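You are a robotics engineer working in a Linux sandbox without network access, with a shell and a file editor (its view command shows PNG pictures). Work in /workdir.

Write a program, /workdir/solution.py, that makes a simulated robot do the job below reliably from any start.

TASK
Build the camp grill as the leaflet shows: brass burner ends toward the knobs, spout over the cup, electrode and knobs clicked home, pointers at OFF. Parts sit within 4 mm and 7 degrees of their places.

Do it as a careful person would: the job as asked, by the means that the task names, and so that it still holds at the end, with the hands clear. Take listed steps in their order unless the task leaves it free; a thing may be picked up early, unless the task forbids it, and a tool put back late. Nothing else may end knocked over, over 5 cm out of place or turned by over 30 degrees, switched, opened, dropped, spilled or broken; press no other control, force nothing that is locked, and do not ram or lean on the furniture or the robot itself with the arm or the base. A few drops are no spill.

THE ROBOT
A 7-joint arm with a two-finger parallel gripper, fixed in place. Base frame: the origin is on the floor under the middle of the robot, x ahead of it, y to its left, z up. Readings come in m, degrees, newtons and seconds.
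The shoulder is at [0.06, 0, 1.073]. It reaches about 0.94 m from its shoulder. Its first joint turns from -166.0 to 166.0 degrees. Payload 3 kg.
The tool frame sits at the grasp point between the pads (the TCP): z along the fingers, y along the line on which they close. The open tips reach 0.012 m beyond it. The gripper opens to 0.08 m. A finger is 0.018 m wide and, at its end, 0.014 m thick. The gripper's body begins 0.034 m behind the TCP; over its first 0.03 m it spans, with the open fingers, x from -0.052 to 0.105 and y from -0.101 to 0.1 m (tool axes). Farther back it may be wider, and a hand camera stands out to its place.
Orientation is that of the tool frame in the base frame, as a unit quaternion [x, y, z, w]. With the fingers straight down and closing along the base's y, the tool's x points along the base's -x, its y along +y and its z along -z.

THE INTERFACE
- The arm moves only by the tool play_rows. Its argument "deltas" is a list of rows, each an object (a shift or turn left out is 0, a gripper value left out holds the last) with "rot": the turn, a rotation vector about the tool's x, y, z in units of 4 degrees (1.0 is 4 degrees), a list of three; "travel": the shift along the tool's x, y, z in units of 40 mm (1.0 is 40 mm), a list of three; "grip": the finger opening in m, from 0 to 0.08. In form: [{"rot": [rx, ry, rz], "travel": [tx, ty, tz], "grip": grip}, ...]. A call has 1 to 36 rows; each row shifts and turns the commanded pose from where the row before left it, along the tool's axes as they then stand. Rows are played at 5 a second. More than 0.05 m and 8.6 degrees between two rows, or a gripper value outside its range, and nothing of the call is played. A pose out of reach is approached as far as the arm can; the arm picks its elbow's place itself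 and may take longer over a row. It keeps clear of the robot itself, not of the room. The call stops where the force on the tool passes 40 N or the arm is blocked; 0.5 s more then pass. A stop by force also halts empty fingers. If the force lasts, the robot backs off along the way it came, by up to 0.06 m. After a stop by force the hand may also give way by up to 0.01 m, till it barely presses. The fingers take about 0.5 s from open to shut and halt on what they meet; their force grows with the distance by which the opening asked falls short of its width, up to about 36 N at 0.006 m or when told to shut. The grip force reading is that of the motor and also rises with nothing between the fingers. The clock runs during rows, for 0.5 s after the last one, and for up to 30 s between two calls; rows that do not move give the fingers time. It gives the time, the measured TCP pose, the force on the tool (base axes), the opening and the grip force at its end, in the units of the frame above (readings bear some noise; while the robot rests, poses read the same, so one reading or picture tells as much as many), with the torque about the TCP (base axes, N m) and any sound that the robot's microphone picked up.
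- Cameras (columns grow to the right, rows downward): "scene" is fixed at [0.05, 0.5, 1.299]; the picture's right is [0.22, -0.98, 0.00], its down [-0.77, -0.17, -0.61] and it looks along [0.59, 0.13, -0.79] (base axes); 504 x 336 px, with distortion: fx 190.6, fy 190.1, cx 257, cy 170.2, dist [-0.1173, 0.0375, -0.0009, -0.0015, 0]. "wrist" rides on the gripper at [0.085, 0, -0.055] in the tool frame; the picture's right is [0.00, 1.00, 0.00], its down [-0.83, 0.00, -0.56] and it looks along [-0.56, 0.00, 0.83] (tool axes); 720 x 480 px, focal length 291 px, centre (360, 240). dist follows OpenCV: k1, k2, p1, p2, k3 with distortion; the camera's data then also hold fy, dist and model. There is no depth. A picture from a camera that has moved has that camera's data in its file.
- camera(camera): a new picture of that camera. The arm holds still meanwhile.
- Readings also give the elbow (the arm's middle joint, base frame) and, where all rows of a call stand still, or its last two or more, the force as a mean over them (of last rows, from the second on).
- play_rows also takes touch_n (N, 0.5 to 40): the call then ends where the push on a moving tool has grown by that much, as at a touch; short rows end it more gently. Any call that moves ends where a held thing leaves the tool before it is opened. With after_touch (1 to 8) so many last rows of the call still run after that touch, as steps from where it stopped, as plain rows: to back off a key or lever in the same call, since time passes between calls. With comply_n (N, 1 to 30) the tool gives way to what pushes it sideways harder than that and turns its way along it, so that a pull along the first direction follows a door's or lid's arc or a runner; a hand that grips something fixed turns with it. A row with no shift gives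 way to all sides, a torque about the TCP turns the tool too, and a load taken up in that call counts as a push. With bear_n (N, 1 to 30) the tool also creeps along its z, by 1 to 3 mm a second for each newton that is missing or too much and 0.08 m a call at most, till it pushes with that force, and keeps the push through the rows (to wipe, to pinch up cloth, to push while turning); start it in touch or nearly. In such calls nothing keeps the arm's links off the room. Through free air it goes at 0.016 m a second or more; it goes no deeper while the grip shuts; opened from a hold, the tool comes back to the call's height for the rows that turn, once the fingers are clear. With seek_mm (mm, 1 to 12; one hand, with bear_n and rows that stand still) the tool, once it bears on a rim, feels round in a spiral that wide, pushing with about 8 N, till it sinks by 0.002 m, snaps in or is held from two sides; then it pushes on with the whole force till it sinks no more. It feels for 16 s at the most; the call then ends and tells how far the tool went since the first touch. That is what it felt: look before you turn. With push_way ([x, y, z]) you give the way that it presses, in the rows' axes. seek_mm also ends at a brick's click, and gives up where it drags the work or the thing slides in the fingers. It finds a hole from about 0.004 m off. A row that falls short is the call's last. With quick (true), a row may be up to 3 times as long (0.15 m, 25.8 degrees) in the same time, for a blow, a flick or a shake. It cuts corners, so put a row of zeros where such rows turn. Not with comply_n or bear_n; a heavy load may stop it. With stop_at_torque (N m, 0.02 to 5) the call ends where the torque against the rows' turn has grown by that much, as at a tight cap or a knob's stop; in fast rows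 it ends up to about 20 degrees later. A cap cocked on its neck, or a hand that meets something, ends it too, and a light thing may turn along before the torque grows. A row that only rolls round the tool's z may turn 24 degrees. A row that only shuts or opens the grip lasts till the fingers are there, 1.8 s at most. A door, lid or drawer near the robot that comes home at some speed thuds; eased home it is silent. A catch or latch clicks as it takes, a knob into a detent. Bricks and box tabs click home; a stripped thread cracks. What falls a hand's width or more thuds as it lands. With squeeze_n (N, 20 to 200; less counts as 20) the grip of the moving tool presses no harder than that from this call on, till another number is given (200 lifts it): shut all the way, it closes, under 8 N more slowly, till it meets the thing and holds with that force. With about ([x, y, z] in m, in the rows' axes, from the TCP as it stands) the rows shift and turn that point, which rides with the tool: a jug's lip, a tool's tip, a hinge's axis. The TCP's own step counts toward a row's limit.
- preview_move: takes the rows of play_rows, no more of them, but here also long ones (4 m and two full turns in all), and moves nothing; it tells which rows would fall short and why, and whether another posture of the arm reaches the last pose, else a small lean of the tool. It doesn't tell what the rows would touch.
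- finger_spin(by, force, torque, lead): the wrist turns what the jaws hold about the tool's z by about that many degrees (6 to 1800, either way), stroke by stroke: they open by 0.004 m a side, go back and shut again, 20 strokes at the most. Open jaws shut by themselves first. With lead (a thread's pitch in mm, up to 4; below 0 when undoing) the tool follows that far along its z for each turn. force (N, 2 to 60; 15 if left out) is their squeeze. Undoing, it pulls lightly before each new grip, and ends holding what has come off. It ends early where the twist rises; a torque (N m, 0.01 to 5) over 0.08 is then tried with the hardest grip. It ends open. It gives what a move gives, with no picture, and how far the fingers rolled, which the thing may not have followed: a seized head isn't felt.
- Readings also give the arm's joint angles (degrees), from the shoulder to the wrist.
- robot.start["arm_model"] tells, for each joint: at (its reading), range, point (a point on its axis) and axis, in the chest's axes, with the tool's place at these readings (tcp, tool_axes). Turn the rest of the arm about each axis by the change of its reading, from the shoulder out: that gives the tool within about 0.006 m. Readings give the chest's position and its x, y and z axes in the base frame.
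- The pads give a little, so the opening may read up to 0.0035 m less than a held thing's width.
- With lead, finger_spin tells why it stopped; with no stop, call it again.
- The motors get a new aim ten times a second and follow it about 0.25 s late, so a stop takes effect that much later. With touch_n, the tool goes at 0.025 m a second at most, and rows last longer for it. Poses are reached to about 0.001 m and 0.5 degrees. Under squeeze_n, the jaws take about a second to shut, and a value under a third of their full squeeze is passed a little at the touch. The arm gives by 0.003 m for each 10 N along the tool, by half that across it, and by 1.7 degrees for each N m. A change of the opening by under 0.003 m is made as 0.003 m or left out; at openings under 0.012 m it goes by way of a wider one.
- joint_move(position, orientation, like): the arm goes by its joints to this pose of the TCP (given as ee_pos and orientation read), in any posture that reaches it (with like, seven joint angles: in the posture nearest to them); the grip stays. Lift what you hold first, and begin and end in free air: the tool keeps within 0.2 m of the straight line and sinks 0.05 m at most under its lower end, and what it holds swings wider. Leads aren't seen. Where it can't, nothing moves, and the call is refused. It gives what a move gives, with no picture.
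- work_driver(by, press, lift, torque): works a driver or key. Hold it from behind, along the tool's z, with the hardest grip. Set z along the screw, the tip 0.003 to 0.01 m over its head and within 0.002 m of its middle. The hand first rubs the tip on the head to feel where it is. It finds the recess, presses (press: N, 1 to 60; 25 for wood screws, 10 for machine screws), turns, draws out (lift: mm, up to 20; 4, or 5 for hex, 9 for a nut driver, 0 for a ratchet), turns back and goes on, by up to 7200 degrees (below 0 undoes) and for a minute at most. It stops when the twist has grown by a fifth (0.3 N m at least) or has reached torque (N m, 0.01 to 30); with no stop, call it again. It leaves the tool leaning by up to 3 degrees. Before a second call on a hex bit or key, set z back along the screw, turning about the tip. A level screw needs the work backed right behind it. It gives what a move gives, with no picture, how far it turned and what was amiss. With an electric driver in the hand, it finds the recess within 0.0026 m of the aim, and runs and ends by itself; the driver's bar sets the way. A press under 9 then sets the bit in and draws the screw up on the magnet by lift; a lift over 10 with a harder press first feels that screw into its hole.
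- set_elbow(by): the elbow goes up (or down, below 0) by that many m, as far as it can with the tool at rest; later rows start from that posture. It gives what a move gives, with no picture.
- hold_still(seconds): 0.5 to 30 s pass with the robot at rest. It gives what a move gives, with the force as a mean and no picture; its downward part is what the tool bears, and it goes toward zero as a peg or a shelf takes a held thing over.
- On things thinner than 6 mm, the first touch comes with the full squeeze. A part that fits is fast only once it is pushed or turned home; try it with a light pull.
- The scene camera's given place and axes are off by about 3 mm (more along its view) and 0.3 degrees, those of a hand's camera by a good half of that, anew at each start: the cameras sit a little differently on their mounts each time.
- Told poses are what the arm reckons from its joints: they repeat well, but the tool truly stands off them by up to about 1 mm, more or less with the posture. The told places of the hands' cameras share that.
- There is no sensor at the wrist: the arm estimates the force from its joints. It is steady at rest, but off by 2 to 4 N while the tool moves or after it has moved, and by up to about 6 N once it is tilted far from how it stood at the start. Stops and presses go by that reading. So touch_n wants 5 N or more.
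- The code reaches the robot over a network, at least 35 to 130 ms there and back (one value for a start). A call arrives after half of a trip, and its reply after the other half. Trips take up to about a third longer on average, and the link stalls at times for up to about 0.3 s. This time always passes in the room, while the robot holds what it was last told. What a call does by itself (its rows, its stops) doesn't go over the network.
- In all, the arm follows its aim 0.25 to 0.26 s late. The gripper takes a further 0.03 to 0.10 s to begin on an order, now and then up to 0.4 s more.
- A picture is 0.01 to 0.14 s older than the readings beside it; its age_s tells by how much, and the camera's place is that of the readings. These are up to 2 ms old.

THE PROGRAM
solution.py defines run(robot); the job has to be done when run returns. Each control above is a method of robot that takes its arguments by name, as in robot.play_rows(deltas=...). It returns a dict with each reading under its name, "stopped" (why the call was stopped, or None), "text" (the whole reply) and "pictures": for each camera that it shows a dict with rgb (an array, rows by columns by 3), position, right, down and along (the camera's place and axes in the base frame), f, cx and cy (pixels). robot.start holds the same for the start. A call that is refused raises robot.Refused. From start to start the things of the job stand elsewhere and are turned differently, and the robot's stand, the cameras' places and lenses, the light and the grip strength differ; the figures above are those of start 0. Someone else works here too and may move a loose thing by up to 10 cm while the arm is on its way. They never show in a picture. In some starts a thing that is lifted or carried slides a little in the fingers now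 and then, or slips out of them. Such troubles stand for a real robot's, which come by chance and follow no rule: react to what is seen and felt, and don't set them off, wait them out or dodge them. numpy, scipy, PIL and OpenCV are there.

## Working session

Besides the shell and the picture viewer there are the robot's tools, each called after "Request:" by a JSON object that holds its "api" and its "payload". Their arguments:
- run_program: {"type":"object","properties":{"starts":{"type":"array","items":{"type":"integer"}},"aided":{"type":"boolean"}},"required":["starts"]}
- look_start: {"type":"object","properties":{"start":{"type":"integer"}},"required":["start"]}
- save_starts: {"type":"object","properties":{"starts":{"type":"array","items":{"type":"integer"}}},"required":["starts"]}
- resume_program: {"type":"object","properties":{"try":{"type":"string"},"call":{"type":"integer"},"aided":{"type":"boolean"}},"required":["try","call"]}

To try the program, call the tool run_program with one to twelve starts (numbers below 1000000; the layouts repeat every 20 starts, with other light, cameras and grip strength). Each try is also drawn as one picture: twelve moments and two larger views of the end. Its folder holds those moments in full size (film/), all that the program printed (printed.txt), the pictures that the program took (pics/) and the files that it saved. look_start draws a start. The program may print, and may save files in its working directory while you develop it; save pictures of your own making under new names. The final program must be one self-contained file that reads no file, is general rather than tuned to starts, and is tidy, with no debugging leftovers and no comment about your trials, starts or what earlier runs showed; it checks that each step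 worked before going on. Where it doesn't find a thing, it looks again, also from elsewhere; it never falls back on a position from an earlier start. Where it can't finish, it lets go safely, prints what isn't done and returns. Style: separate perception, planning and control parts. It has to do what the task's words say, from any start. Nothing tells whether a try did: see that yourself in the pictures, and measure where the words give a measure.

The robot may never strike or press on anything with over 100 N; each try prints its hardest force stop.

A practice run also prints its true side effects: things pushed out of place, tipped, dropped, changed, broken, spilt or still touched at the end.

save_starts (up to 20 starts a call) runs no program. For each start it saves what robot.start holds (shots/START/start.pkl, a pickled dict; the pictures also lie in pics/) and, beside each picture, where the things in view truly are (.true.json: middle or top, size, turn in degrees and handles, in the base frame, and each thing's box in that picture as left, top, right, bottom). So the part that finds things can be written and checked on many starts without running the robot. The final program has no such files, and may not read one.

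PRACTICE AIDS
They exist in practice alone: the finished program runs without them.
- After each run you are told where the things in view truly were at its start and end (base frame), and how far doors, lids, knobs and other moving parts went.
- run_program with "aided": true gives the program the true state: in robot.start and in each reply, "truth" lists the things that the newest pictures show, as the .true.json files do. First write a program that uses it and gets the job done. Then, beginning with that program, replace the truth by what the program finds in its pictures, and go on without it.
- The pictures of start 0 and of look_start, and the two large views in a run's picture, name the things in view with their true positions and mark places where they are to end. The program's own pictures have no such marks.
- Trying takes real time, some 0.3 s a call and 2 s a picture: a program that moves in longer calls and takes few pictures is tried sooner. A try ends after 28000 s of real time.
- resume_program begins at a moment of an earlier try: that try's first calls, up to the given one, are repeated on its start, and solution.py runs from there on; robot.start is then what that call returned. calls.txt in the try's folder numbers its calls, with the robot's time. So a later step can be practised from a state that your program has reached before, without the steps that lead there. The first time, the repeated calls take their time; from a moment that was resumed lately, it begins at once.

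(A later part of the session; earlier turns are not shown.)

```bash
cd /workdir && cp -r src tmp/src_046 && grep -n "def by_its_spout" -B2 -A16 src/35_search.py && cat src/50_kinematics.py | sed -n 1,72p && grep -n "def room" -A22 src/27_relief.py
```

```text
171-
172-
173:def by_its_spout(views, pose, others):
174-    """The plate's pose or its half turn. Little but the spout tells them apart, so all else is kept the same."""
175-    def evidence(candidate):
176-        share, count = edge_support(views, PLATE.shape, candidate, others)
177-        return count * (share - 0.4)
178-
179-    turned = pose @ turn(z=180)
180-    return turned if evidence(turned) > evidence(pose) + 6 else pose
181-
182-
183-def crowded(shape, pose, others):
184-    """Whether a thing at this pose would reach well into one of the others."""
185-    points = apply(pose, shape.points - np.clip(shape.points - shape.middle, -2.5, 2.5))
186-    return sum(other.holds(apply(inverse(place), points), -0.3) for other, place in others) > 0.17
187-
188-
189-def distinct(shape, finds):
# ----------------------------------------------------------------------------
# Planning: the arm's kinematics
# ----------------------------------------------------------------------------

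class Kinematics:
    """The arm as seven turning axes; works on many postures at once."""

    def __init__(self, model, chest):
        self.zero = np.array(model["at"], float)
        self.low, self.high = np.array(model["range"], float).T
        self.axes = unit(model["axis"])
        self.anchors = 1000 * (np.array(model["point"]) + chest)
        rotation = Rotation.from_matrix(np.array(model["tool_axes"]).T).as_matrix()
        self.home = frame(rotation, 1000 * (np.array(model["tcp"]) + chest))
        self.cross = np.cross(np.eye(3)[None], self.axes[:, None])

    def forward(self, joints):
        """Tool poses, and a point on each joint's axis with its direction."""
        angles = np.radians(np.atleast_2d(joints) - self.zero)
        rotation = np.tile(np.eye(3), (len(angles), 1, 1))
        position = np.zeros((len(angles), 3))
        anchors, axes = [], []
        for k in range(7):
            anchors.append(rotation @ self.anchors[k] + position)
            axes.append(rotation @ self.axes[k])
            angle = angles[:, k, None, None]
            cross = self.cross[k]
            rotation = rotation @ (np.eye(3) + np.sin(angle) * cross + (1 - np.cos(angle)) * (cross @ cross))
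            position = anchors[-1] - rotation @ self.anchors[k]
        poses = np.tile(np.eye(4), (len(angles), 1, 1))
        poses[:, :3, :3] = rotation @ self.home[:3, :3]
        poses[:, :3, 3] = rotation @ self.home[:3, 3] + position
        return poses, np.stack(anchors, 1), np.stack(axes, 1)

    def refine(self, targets, joints, steps=40, margin=3.0):
        """Joint angles for the targets near the given ones, and how far each falls short."""
        targets, joints = np.asarray(targets), np.array(joints, float)
        for step in range(steps + 1):
            poses, anchors, axes = self.forward(joints)
            swing = Rotation.from_matrix(targets[:, :3, :3] @ poses[:, :3, :3].transpose(0, 2, 1)).as_rotvec()
            error = np.c_[(targets[:, :3, 3] - poses[:, :3, 3]) / 300, swing]
            if step == steps:
                return joints, 300 * np.linalg.norm(error, axis=1)
            jacobian = np.concatenate([np.cross(axes, poses[:, None, :3, 3] - anchors) / 300, axes], 2)
            room = np.minimum(joints - self.low, self.high - joints) - margin
            give = np.clip(room / 15, 0.05, 1.0)[:, :, None] * jacobian
            solver = give @ np.linalg.inv(jacobian.transpose(0, 2, 1) @ give + 1e-3 * np.eye(6))
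            wish = np.zeros_like(joints)
            if step < steps - 10:
                wish[:, 2] = -0.3 * np.radians(joints[:, 2])
                wish += np.radians(np.clip(self.low + 25 - joints, 0, None) - np.clip(joints - self.high + 25, 0, None))
            change = wish + (solver @ (error - (wish[:, None] @ jacobian)[:, 0])[:, :, None])[:, :, 0]
            change /= np.maximum(1, np.abs(change).max(1, keepdims=True) / 0.35)
            joints = np.clip(joints + np.degrees(change), self.low + margin, self.high - margin)

    def solve(self, targets):
        """Elbow-up postures for the targets, and how far each falls short."""
        targets = np.asarray(targets)
        offset = targets[:, :3, 3] - 200 * targets[:, :3, 2] - self.anchors[0]
        seeds = np.tile([0.0, 15, 0, 115, 0, 50, 0], (len(targets), 1))
        seeds[:, 0] = np.degrees(np.arctan2(offset[:, 1], offset[:, 0]))
        heading = np.degrees(np.arctan2(-targets[:, 0, 1], targets[:, 1, 1]))
        middle = (self.low[6] + self.high[6]) / 2
        seeds[:, 6] = np.clip(middle + wrap(seeds[:, 0] - heading - middle), self.low[6] + 5, self.high[6] - 5)
        return self.refine(targets, seeds)

    def strain(self, joints):
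        """Zero for an easy posture; grows near the joints' ends and at full stretch."""
        room = np.minimum(joints - self.low, self.high - joints)
        cramped = (np.clip(1 - room / 20, 0, None) ** 2).sum(-1)
        stretched = np.clip((55 - joints[..., 3]) / 20, 0, None) ** 2
        return cramped + stretched + 0.3 * (joints[..., 2] / 60) ** 2 + 0.1 * (joints[..., 6] / 180) ** 2
40:    def room(self, poses, points, *margins):
41-        """For each margin and pose, how far the points stay above things widened by that margin."""
42-        poses, points = (self.to_map @ np.reshape(poses, (-1, 4, 4))).astype(np.float32), np.float32(points).T
43-        rooms = []
44-        for some in np.array_split(poses, len(poses) * points.shape[1] // 200000 + 1):
45-            x, y, z = (some[:, :3, :3] @ points + some[:, :3, 3:]).transpose(1, 0, 2)
46-            rooms.append([(z - self._heights(x, y, margin)).min(1) for margin in margins])
47-        return np.hstack(rooms)
48-
49-    def dropped(self, spots, feet, margin, settles):
50-        """The poses of a body let down over each spot; one that settles tips till it is lowest."""
51-        centres = np.float32(apply(self.to_map, np.c_[spots, np.zeros(len(spots))])).T
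52-        offsets, feet = np.float32(feet @ self.to_map[:3, :3].T), np.float32(feet)
53-        lifts = self._heights(offsets[:, :1] + centres[0], offsets[:, 1:2] + centres[1], margin) - feet[:, 2:]
54-        heights, slopes = lifts.max(0), np.zeros((len(spots), 2), np.float32)
55-        uneven = np.flatnonzero(np.ptp(lifts + feet[:, 2:], axis=0) > 2 if settles else [])
56-        lifts, along = lifts[:, uneven], np.float32(np.linalg.svd(feet[:, :2])[2])
57-        for step, way in product((0.3, 0.2, 0.1, 0.05, 0.025), (along[0], -along[0], along[1], -along[1])):
58-            tipped_lifts = lifts - (feet[:, :2] @ (step * way))[:, None]
59-            lower = tipped_lifts.max(0) < heights[uneven] - 0.1
60-            lifts[:, lower] = tipped_lifts[:, lower]
61-            heights[uneven[lower]] = lifts[:, lower].max(0)
62-            slopes[uneven[lower]] += step * way
```

```bash
cd /workdir; ls; wc -l src/*; cat src/35_search.py
```

```text
dev
pics
runs
shots
solution.py
src
start0
tmp
    17 src/00_head.py
   219 src/10_geometry.py
   245 src/20_models.py
   207 src/25_kinds.py
    67 src/27_relief.py
   229 src/30_fit.py
   247 src/35_search.py
   250 src/40_world.py
    72 src/50_kinematics.py
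   455 src/60_planner.py
    97 src/70_arm.py
   198 src/75_scout.py
   200 src/80_hands.py
   118 src/90_job.py
  2621 total
# ----------------------------------------------------------------------------
# Perception: searching a stretch of the table for a thing
# ----------------------------------------------------------------------------

class Overview:
    """Views laid flat on level planes over a square, to try a model at all its places at once."""

    DIRECTIONS = 18

    def __init__(self, views, centre, half_width, cell):
        self.views, self.cell = views, cell
        self.count = 2 * int(half_width / cell)
        self.corner = np.array(centre[:2]) - (self.count - 1) / 2 * cell
        self.masks = [self._clear_pixels(view) for view in views]
        self.layers = {}

    @staticmethod
    def _clear_pixels(view):
        mask = np.zeros(view.rgb.shape[:2], np.float32)
        mask[3:-16, 3:-3] = 1
        for shape, pose in view.riders:
            for corners in shape.corners:
                outline = cv2.convexHull(view.project(apply(view.tool @ pose, corners)).astype(np.int32))
                cv2.fillConvexPoly(mask, outline, 0)
        return cv2.erode(mask, np.ones((5, 5))) * view.fresh

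    def _flat(self, view, image, height, fineness):
        """The image on the level plane, with fineness pixels to a cell."""
        size = self.cell / fineness
        origin = self.corner - (self.cell - size) / 2
        plane = inverse(view.camera)[:3] @ [[size, 0, origin[0]], [0, size, origin[1]], [0, 0, height], [0, 0, 1]]
        lens = np.array([[view.focal, 0, view.centre[0]], [0, view.focal, view.centre[1]], [0, 0, 1]])
        flat = cv2.warpPerspective(image, lens @ plane, (self.count * fineness,) * 2,
                                   flags=cv2.INTER_LINEAR | cv2.WARP_INVERSE_MAP)
        if image.ndim == 2:
            steps = np.arange(self.count * fineness)
            flat *= plane[2, 0] * steps + plane[2, 1] * steps[:, None] + plane[2, 2] > 40
        return flat

    def _edges(self, view, height):
        """Edge strength, from 0 to 1, as a complex number at twice the edge's angle."""
        flat = np.sqrt(self._flat(view, view.image, height, 2) + 10)
        dx, dy = (cv2.Sobel(flat, cv2.CV_32F, *order, scale=0.125) for order in ((1, 0), (0, 1)))
        xx, yy, xy = (cv2.transform(a * b, np.ones((1, 3))) for a, b in ((dx, dx), (dy, dy), (dx, dy)))
        vector = np.dstack([yy - xx, -2 * xy]) / (xx + yy + 0.15)[..., None]
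        vector = cv2.resize(cv2.GaussianBlur(vector, (0, 0), 1.0), (self.count,) * 2, interpolation=cv2.INTER_AREA)
        return vector[..., 0] + 1j * vector[..., 1]

    def layer(self, colour, height):
        """The map of a colour, or of the edges where colour is None, over all views."""
        if (colour, height) not in self.layers:
            total, weights = np.zeros((self.count,) * 2, np.float32), 0.02
            for view, mask in zip(self.views, self.masks):
                weight = self._flat(view, mask, height, 1)
                if not weight.any():
                    continue
                if colour is None:
                    found = self._edges(view, height)
                else:
                    found = view.lens.likeness(self._flat(view, view.image, height, 1) / view.gain, colour)
                total, weights = total + weight * found, weights + weight
            self.layers[colour, height] = (total / weights).astype(np.float32 if colour else np.complex64)
        return self.layers[colour, height]

    def _facing(self, colour, height, angle):
        """The same map, with only the edges that run at this angle."""
        step = 0 if colour else round(angle / np.pi * self.DIRECTIONS) % self.DIRECTIONS
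        if (colour, height, step) not in self.layers:
            facing = self.layer(colour, height) * np.exp(-2j * np.pi * step / self.DIRECTIONS)
            self.layers[colour, height, step] = facing.real.astype(np.float32)
        return self.layers[colour, height, step]

    def _probes(self, shape, rest, number):
        """What a thing at rest shows from above: (colour, point, edge angle, weight)."""
        eye = apply(inverse(rest), (0, 0, 1e4))
        points, tangents = shape.edges_from(eye)
        tangents = tangents @ rest[:3, :3].T
        keep = (np.abs(tangents[:, 2]) < 0.75) & ~shape.hides(eye, points)
        keep[:len(shape.fine)] &= ~shape.fine
        chosen = np.flatnonzero(keep)[::keep.sum() // number + 1]
        probes = [(None, apply(rest, points[k]), np.arctan2(tangents[k, 1], tangents[k, 0]), 2 / len(chosen))
                  for k in chosen]
        spots = shape.spots_from(eye)
        return probes + [(colour, point, 0.0, 1 / len(points) / len(spots))
                         for colour, points in spots.items() for point in apply(rest, points)]

    def _yaws(self, points, span):
        radius = np.linalg.norm(points[:, :2], axis=1).max() / self.cell
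        return np.linspace(0, span, int(np.radians(span) * radius / 1.5) + 4, endpoint=False)

    @staticmethod
    def _peaks(score, number):
        rows, columns = np.nonzero(score >= cv2.dilate(score, np.ones((7, 7))))
        order = np.argsort(-score[rows, columns])[:number]
        return zip(rows[order], columns[order])

    def likely_poses(self, shape, rest, span, number):
        """The best few poses of a thing that lies as in rest, turned by up to span."""
        probes, count = self._probes(shape, rest, 120), self.count
        points = np.array([probe[1] for probe in probes])
        heights = [int(4 * round(z / 4)) for z in points[:, 2]]
        best, best_yaw = np.full((count, count), -1.0, np.float32), np.zeros((count, count))
        for yaw in self._yaws(points, span):
            score = np.zeros((count, count), np.float32)
            cells = np.round(apply(turn(z=yaw), points)[:, :2] / self.cell).astype(int)
            for (colour, _, angle, weight), (dx, dy), height in zip(probes, cells, heights):
                found = self._facing(colour, height, angle + np.radians(yaw))
                target = score[max(0, -dy):count - max(0, dy), max(0, -dx):count - max(0, dx)]
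                target += np.float32(weight) * found[max(0, dy):count + min(0, dy), max(0, dx):count + min(0, dx)]
            best_yaw[score > best] = yaw
            best = np.maximum(best, score)
        return [planar(*(self.corner + self.cell * np.array([x, y])), 0, best_yaw[y, x]) @ rest
                for y, x in self._peaks(best, number)]

    def _score(self, probes, poses, yaw):
        """How well the maps bear out the probes at each of the poses."""
        score, levels = np.zeros(len(poses), np.float32), np.arange(TABLE_TOP, TABLE_TOP + 160, 4)
        to_cells = np.diag([1 / self.cell, 1 / self.cell, 1 / 4, 1]) @ shift(*-self.corner, -TABLE_TOP)
        poses = np.float32(np.ascontiguousarray((to_cells @ poses)[:, :3].transpose(1, 2, 0)))
        for colour, point, angle, weight in probes:
            if colour not in self.layers:
                self.layers[colour] = np.array([self.layer(colour, height) for height in levels])
            x, y, z = (np.float32([*point, 1]) @ poses + 0.5).astype(np.int32)
            found = self.layers[colour].ravel().take((z * self.count + y) * self.count + x, mode="clip")
            if not colour:
                found = (found * np.complex64(np.exp(-2j * (angle + yaw)))).real
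            score += np.float32(weight) * found
        return score

    def fallen_poses(self, shape, rest, span, relief, settles, number):
        """The same for a thing that has come down on whatever stands there: (score, pose)."""
        rest = shift(*-apply(rest, shape.middle)) @ rest
        probes, (feet, spacing) = self._probes(shape, rest, 60), underside(shape, rest)
        spots = self.corner + self.cell * grid_of(*[np.arange(self.count)] * 2)[:, ::-1]
        best, best_poses = np.full(len(spots), -1.0, np.float32), np.zeros((len(spots), 4, 4))
        for yaw in self._yaws(feet, span):
            poses = relief.dropped(spots, apply(turn(z=yaw), feet), spacing, settles) @ turn(z=yaw)
            score = self._score(probes, poses, np.radians(yaw))
            best_poses[score > best] = poses[score > best]
            best = np.maximum(best, score)
        cells = [y * self.count + x for y, x in self._peaks(best.reshape(self.count, -1), number)]
        return [(best[cell], best_poses[cell] @ rest) for cell in cells]


def underside(shape, rest):
    """Points a little within the outline on the underside of a thing at rest, and half their spacing."""
    size = np.ptp(apply(rest, shape.hull), axis=0)[:2]
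    spacing = np.clip(np.sqrt(size.prod() / 50), 6, 24)
    points = apply(rest, shape.skin(spacing / 2))
    points[:, :2] *= np.clip(1 - (spacing + 3) / size, 0.05, 1)
    points = points[np.argsort(points[:, 2])]
    return points[np.unique(np.round(points[:, :2] / spacing), axis=0, return_index=True)[1]], int(spacing / 2)


RESTING, FALLEN = (6, 6, 0.1, 0.1, 0.1, 4), (6, 6, 6, 8, 8, 8)


def merit(find):
    return find[0]


def overlap(shape, a, b):
    """Whether a thing at pose b would have its middle within one at pose a."""
    middle = apply(inverse(a) @ b, shape.middle)
    return bool(((middle > shape.hull.min(0) - 4) & (middle < shape.hull.max(0) + 4)).all())


def half_turned(shape, pose):
    pivot = shift(*apply(pose, shape.middle))
    return pivot @ turn(z=180) @ inverse(pivot) @ pose


def by_its_spout(views, pose, others):
    """The plate's pose or its half turn. Little but the spout tells them apart, so all else is kept the same."""
    def evidence(candidate):
        share, count = edge_support(views, PLATE.shape, candidate, others)
        return count * (share - 0.4)

    turned = pose @ turn(z=180)
    return turned if evidence(turned) > evidence(pose) + 6 else pose


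def crowded(shape, pose, others):
    """Whether a thing at this pose would reach well into one of the others."""
    points = apply(pose, shape.points - np.clip(shape.points - shape.middle, -2.5, 2.5))
    return sum(other.holds(apply(inverse(place), points), -0.3) for other, place in others) > 0.17


def distinct(shape, finds):
    """The finds, which are pairs of a merit and a pose, best first and each place once."""
    kept = []
    for find in sorted(finds, key=merit, reverse=True):
        if np.isfinite(find[0]) and not any(overlap(shape, better, find[1]) for _, better in kept):
            kept.append(find)
    return kept


def ranked(views, kind, guesses, others, reach=4):
    """The guesses fitted to the views, with their support."""
    poses = [fit_pose(views, kind.shape, guess, RESTING, (reach, 4, 3, 2), others) for guess in guesses]
    return distinct(kind.shape, [(support(views, kind.shape, pose, others), pose) for pose in poses
                                 if not crowded(kind.shape, pose, others)])


def candidates(overview, kind, rests, others, number=6):
    """Where in the overview a thing of this kind may be, lying as in one of the rests."""
    guesses = [pose for rest in rests for pose in overview.likely_poses(kind.shape, rest, kind.span, number)]
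    if kind.span > 180:
        guesses += [half_turned(kind.shape, pose) for pose in guesses]
    return ranked(overview.views, kind, guesses, others, 2 * overview.cell)


def look_alikes(shape):
    """Turns and shifts, in a thing's own frame, after which it fills nearly the same space."""
    size, middle = np.ptp(shape.hull, axis=0), shift(*shape.skin(4).mean(0))
    jumps = [frame(matrix) for matrix in Rotation.create_group("O").as_matrix()
             if (np.abs(np.abs(matrix) @ size - size) < 0.45 * size).all()]
    for axis, side in product(np.eye(3), SIDES):
        radius = np.linalg.norm(size * (1 - axis)) / 2
        jumps += [turn(*side * axis * angle) for angle in (22, 45, 67, 112, 135, 157)
                  if angle * radius < 1100 or radius < 15]
        jumps += [turn(*side * axis * 400 / radius)] * int(radius > 50)
        jumps += [shift(*side * axis * way) for way in (5, 12, 24, 40) if way < max(6, size @ axis / 4)]
    return [middle @ jump @ inverse(middle) for jump in jumps]


def weighed(views, shape, guess, others):
    """A guess at a fallen thing, fitted, after its evidence: the edges it explains, less those it lacks."""
    pose = fit_pose(views, shape, guess, FALLEN, (6, 4, 2.5), others)
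    share, count = edge_support(views, shape, pose, others)
    evidence = count * (share * min(1.0, 0.6 + colour_support(views, shape, pose, others)) - 0.4)
    return -np.inf if count < 40 or crowded(shape, pose, others) else evidence, pose


def make_out(views, shape, guess, others):
    """Climbs from a guess by way of look-alikes to the pose with the most evidence: (evidence, pose)."""
    best, jumps = weighed(views, shape, guess, others), look_alikes(shape)
    for _ in range(4):
        last, best = best, max([best, *(weighed(views, shape, best[1] @ jump, others) for jump in jumps)], key=merit)
        if best[0] < last[0] + 0.05 * abs(last[0]) or np.isinf(best[0]):
            break
    return best


def resting_on(floor, shape, pose):
    """The pose, with the thing's middle over the origin and its lowest point at the height floor."""
    return shift(*-apply(pose, shape.middle)[:2], floor - apply(pose, shape.hull)[:, 2].min()) @ pose
```

```bash
cd /workdir; cat src/40_world.py
```

```text
# ----------------------------------------------------------------------------
# Perception: what stands where
# ----------------------------------------------------------------------------

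SURELY_FOUND, FOUND, STILL_THERE, WORTH_A_LOOK, GONE = 0.58, 0.45, 0.38, 0.22, 0.17
HELD_FAST, WRENCHED = (0.3, 0.2, 0.4, 0.15, 0.15, 0.2), (0.4, 0.3, 1.0, 0.3, 1.0, 0.3)
SLID, PIVOTED = (0.05, 0.2, 2.0, 0.15, 0.05, 0.2), (0.05, 0.2, 0.1, 0.15, 2.0, 0.2)
UNMOVED, STANDING = (0.3, 0.3, 0.1, 0.02, 0.02, 0.05), (5, 5, 0.3, 0.05, 0.05, 4)
ASKEW = (5, 5, 3, 3, 3, 4)
ROUND_ABOUT = np.vstack([ring_points(np.zeros(3), UP, radius, count)[0] for radius, count in ((7, 6), (14, 10))])
WORK_AREA = (400.0, 380.0), 620.0
CLIPS = [(tray, guard, shift(x, y, TRAY_FLOOR)) for tray, guard, length
         in ((PLATE_TRAY, LONG_GUARD, 190), (BURNER_TRAY, SHORT_GUARD, 130)) for x, y in GUARD_CLIPS[length]]
PACKED_IN = {PLATE: PLATE_TRAY, CUP: PLATE_TRAY, KNOB: PLATE_TRAY, ELECTRODE: PLATE_TRAY,
             SHIELD: BURNER_TRAY, BURNER: BURNER_TRAY}


def as_handed_over(kind):
    """A tray with the wind guards in its clips."""
    shape = Shape(4)
    shape.attach(kind.shape, frame(), True)
    for tray, guard, clip in CLIPS:
        if tray is kind:
            shape.attach(guard.shape, clip, True)
    return replace(kind, shape=shape)


@dataclass(eq=False)
class Thing:
    kind: Kind
    pose: np.ndarray
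    seat: int = None            # the number of the kind's seat, once it is in place
    support: float = 0.0

    @property
    def middle(self):
        return apply(self.pose, self.kind.shape.middle)


class World:
    """The things on the table, as last seen."""

    def __init__(self):
        self.things = []
        self.filled = set()     # the seats that parts have been put in: (kind, number)

    def all(self, kind):
        return [thing for thing in self.things if thing.kind is kind]

    def one(self, kind):
        return next(iter(self.all(kind)), None)

    def loose(self, kind):
        return [thing for thing in self.all(kind) if thing.seat is None]

    def free_seats(self, kind):
        return [seat for seat in range(len(kind.seats)) if all(thing.seat != seat for thing in self.all(kind))]

    def others(self, *left_out):
        return [(thing.kind.shape, thing.pose) for thing in self.things if thing not in left_out]

    def seat_pose(self, kind, seat):
        return self.one(FIREBOX).pose @ kind.seats[seat]

    def seated_in(self, thing):
        return [part for part in self.things if part.seat is not None and thing.kind is FIREBOX]

    def base_of(self, thing):
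        return thing if thing.seat is None else self.one(FIREBOX)

    def lying_on(self, thing):
        """The loose parts whose middles are over the firebox, a tray or the plate."""
        if thing.kind is not FIREBOX and not thing.kind.floor:
            return []
        low, high = thing.kind.shape.hull.min(0), thing.kind.shape.hull.max(0) + (0, 0, 100)
        middles = {part: apply(inverse(thing.pose), part.middle) for part in self.things
                   if part.kind.grips and part.seat is None and part is not thing}
        return [part for part, middle in middles.items() if ((middle > low) & (middle < high)).all()]

    def place(self, thing, pose):
        """Notes a thing's new pose; the parts in it go along, and those on it if it has truly moved."""
        for part in self.seated_in(thing) + self.lying_on(thing) * int(gap(pose, thing.pose)[0] > 2.5):
            part.pose = pose @ inverse(thing.pose) @ part.pose
        thing.pose = pose

    def scene(self, thing, marked=(PLATE,)):
        """The thing's shape, and what else there is. The firebox or a tray is one body with the parts in it."""
        is_tray = thing.kind in (PLATE_TRAY, BURNER_TRAY)
        parts, shape = self.lying_on(thing) if is_tray else self.seated_in(thing), Shape(4)
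        for part in [thing, *parts]:
            with_marks = part is thing or is_tray or part.kind in marked
            shape.attach(part.kind.shape, inverse(thing.pose) @ part.pose, with_marks)
        return shape, self.others(thing, *parts)

    def refit(self, thing, views, reach=8, jams=()):
        """Fits a thing anew near where it was last seen, or jammed there in these ways; tells whether it is there."""
        def fitted(guess, slack, doubt, reach=reach):
            pose = fit_pose(views, shape, guess, slack, (reach, (reach + 3) / 2, 3, 2, 2), others)
            return support(views, shape, pose, others, 0.75) - doubt, pose

        (shape, others), is_part = self.scene(thing), bool(thing.kind.grips)
        guesses = [(thing.pose, 0.0), *((thing.pose @ jam, 0.02) for jam in jams)]
        if thing.kind.reversal is not None and thing.seat is None:
            guesses.append((thing.pose @ thing.kind.reversal, 0.02))
        slacks = [(STANDING, 0.0), (ASKEW, 0.12)] if is_part else [(UNMOVED, 0.0), (STANDING, 0.06)]
        found = [fitted(guess, slack, doubt + handicap) for guess, handicap in guesses for slack, doubt in slacks]
        if is_part:
            found.append(fitted(thing.pose, STANDING, -0.01, 2.5))
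        if max(quality for quality, _ in found) < SURELY_FOUND and reach > 4:
            found += [fitted(shift(*offset) @ thing.pose, STANDING, 0.1) for offset in ROUND_ABOUT]
            found += [fitted(raised(thing.pose, height), ASKEW, 0.12) for height in (-12, -6, 6, 12) if is_part]
        thing.support, pose = max(found, key=lambda entry: entry[0])
        if thing.support > STILL_THERE:
            self.place(thing, by_its_spout(views, pose, others) if thing.kind is PLATE else pose)
            if len(views) > 1 and any(part.kind is PLATE for part in self.seated_in(thing)):
                self._fit_under_plate(thing, views)
        return thing.support > STILL_THERE

    def refresh(self, thing, views):
        """Takes out a small error in a thing's pose, if the views show enough of it."""
        if self.in_view(thing, views):
            self.refit(thing, views, 4)

    def _fit_under_plate(self, firebox, views):
        """The plate has play on its posts; views from several sides tell where the firebox itself is."""
        (shape, others), plate = self.scene(firebox, ()), self.one(PLATE)
        poses = [fit_pose(views, shape, firebox.pose @ shift(x, y), UNMOVED, (3, 2, 2), others, anchor=firebox.pose)
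                 for x, y in grid_of((0, -2, 2), (0, -2, 2))]
        plate_pose = plate.pose
        self.place(firebox, max(poses, key=lambda pose: edge_support(views, shape, pose, others)[0]
                                - 0.02 * gap(pose, firebox.pose)[0]))
        plate.pose = plate_pose

    def add(self, kind, found, needed=FOUND):
        """Notes the finds that are good enough. One in a seat counts as seated, unless it has yet to click home."""
        for quality, pose in found:
            if quality > needed and len(self.all(kind)) < kind.count:
                if not any(overlap(kind.shape, thing.pose, pose) for thing in self.all(kind)):
                    seats = [seat for seat in self.free_seats(kind) if self.sits_well(Thing(kind, pose, seat), 2)
                             and (not kind.push or (kind, seat) in self.filled)]
                    self.things.append(Thing(kind, pose, *seats[:1]))

    def find_furnishings(self, views):
        """Finds the firebox, the leaflet and the two trays."""
        overview = Overview(views, *WORK_AREA, 4.0)
        for kind in (FIREBOX, LEAFLET):
            if not self.all(kind):
                self.add(kind, candidates(overview, kind, [shift(z=TABLE_TOP)], self.others(), 4))
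        kinds = [kind for kind in (PLATE_TRAY, BURNER_TRAY) if not self.all(kind)]
        options = [candidates(overview, as_handed_over(kind), [shift(z=TABLE_TOP)], self.others(), 4) for kind in kinds]
        choices = [choice for choice in product(*options)
                   if len(choice) < 2 or not overlap(PLATE_TRAY.shape, choice[0][1], choice[1][1])]
        best = max(choices, key=lambda choice: sum(quality for quality, _ in choice), default=())
        for kind, (quality, pose) in zip(kinds, best):
            self.add(kind, [(quality + 0.1, pose)])

    def settle(self, thing, views):
        """Fits a tray or the leaflet closely, before anything has been taken from it."""
        shape, others = as_handed_over(thing.kind).shape, self.others(thing)
        poses = [fit_pose(views, shape, thing.pose @ shift(x, y), RESTING, (3, 2, 2), others)
                 for x, y in grid_of((0, -3, 3), (0, -3, 3))]
        thing.pose = max(poses, key=lambda pose: edge_support(views, shape, pose, others)[0])

    def clips(self, kind):
        return [self.one(tray).pose @ clip for tray, guard, clip in CLIPS if guard is kind and self.all(tray)]

    def find_parts(self, views, needed=FOUND):
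        """Looks for the parts that are missing, in and round the trays they are packed in."""
        for kind in self.missing():
            self.add(kind, ranked(views, kind, self.clips(kind), self.others()), needed)
        overviews = {tray: Overview(views, self.one(tray).pose[:3, 3], 300, 2.0)
                     for tray in (PLATE_TRAY, BURNER_TRAY) if self.all(tray)}
        for kind, tray in PACKED_IN.items():
            if tray in overviews and len(self.all(kind)) < kind.count:
                rests = [raised(rest, TABLE_TOP + TRAY_FLOOR) for rest in kind.packed]
                self.add(kind, candidates(overviews[tray], kind, rests, self.others()), needed)

    def missing(self):
        return [kind for kind in ORDER if len(self.all(kind)) < kind.count]

    def in_view(self, thing, views):
        shape, others = self.scene(thing)
        return edge_support(views, shape, thing.pose, others)[1] > min(len(shape.points) / 2, 150)

    def is_gone(self, thing, view):
        """Whether the view shows the thing's place, but not the thing."""
        shape, others = self.scene(thing)
        return self.in_view(thing, [view]) and support([view], shape, thing.pose, others, 0.75) < GONE

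    def find_moved(self, thing, views):
        """Looks for the firebox, a tray or the leaflet round where it stood; tells whether it was found."""
        shape, others = self.scene(thing)
        found = candidates(Overview(views, thing.pose[:3, 3], 360, 3.0), replace(thing.kind, shape=shape),
                           [shift(z=TABLE_TOP)], others if thing.kind is FIREBOX else [])
        found = [pose for quality, pose in found if gap(pose, thing.pose)[0] < 160 and quality > STILL_THERE]
        if found:
            turned = thing.kind.floor and gap(found[0], thing.pose)[1] > 90
            self.place(thing, found[0] @ turn(z=180 * bool(turned)))
        return bool(found)

    def strays(self, kind, views, centre, half_width, number, guesses=()):
        """Where a part may be that has fallen any way up on whatever is near: (support, pose), likeliest first."""
        def borne(finds):
            return distinct(shape, [find for find in finds if relief.room(find[1], skin, 4)[0, 0] < 12])

        shape, others, relief = kind.shape, self.others(), Relief(self.others(*self.all(LEAFLET)), 0)
        views = [unexplained(view, others) for view in views]
        skin, size = shape.skin(6), np.ptp(shape.hull, axis=0).max()
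        overview = Overview(views, centre, half_width + size / 2, 4.0 if size > 100 else 2.5)
        found = [entry for rest in kind.falls for entry in overview.fallen_poses(
            shape, rest, 360, relief, size > 100, 3 * number)]
        guesses = [*guesses, *self.clips(kind),
                   *(self.one(FIREBOX).pose @ pose for pose in (*kind.seats, *kind.stands)),
                   *(pose for _, pose in sorted(found, key=merit, reverse=True)[:120])]
        finds = borne(weighed(views, shape, guess, others) for guess in guesses
                      if np.abs(apply(guess, shape.middle)[:2] - centre[:2]).max() < half_width)
        finds = borne(make_out(views, shape, pose, others) for _, pose in finds[:number])
        return [(support(views, shape, pose, others, 0.6) * min(1.0, evidence / 60), unrolled(kind, pose))
                for evidence, pose in finds]

    def as_noted(self, thing, views, jams=()):
        return self.refit(thing, views, jams=jams) and self.sits_well(thing)

    def sits_well(self, thing, within=3.5):
        """Whether a part that was seated is still near enough to its seat."""
        if thing.seat is None:
            return True
        shape, seat = thing.kind.shape, self.seat_pose(thing.kind, thing.seat)
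        angle = min(gap(thing.pose, pose)[1] for pose in turned_alike(thing.kind, seat, 2))
        return np.linalg.norm(thing.middle - apply(seat, shape.middle)) < within and angle < 6


def find_in_hand(view, shape, expected):
    """How well the picture bears out a held thing, and its pose in the tool frame.

    It may have slid down or pivoted; one picture tells these apart only if each is tried by itself first.
    """
    def fitted(x, z, angle, slack, doubt):
        guess = pivot @ shift(x, 0, z) @ turn(y=angle) @ inverse(pivot) @ view.tool @ expected
        pose = fit_pose([view], shape, guess, slack, (4, 4, 3, 2, 2), pivot=pivot)
        return support([view], shape, pose, colourless=0.75) - doubt, inverse(view.tool) @ pose

    pivot = view.tool @ turn(y=np.degrees(np.arctan2(-view.tool[2, 0], -view.tool[2, 2])))
    found = [fitted(0, 0, 0, HELD_FAST, 0.0), *(fitted(0, z, 0, SLID, 0.07) for z in (-4, -2, 1, 2.5, 4, 6, 8, 10, 12)),
             *(fitted(0, 0, angle, PIVOTED, 0.1) for angle in (-12, -8, -5, -2.5, 2.5, 5, 8, 12))]
    if max(found, key=merit)[0] < 0.65:
        found += [fitted(x, z, angle, WRENCHED, 0.15 + abs(x) / 100)
                  for x, z, angle in grid_of((0, -2.5, 2.5, -5, 5, -8, 8), (-3, 0, 3, 6), (-12, -6, 0, 6, 12))]
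        found += [fitted(0, 0, angle * side, WRENCHED, 0.15) for angle in range(16, 60, 5) for side in SIDES]
    return max(found, key=merit)
```

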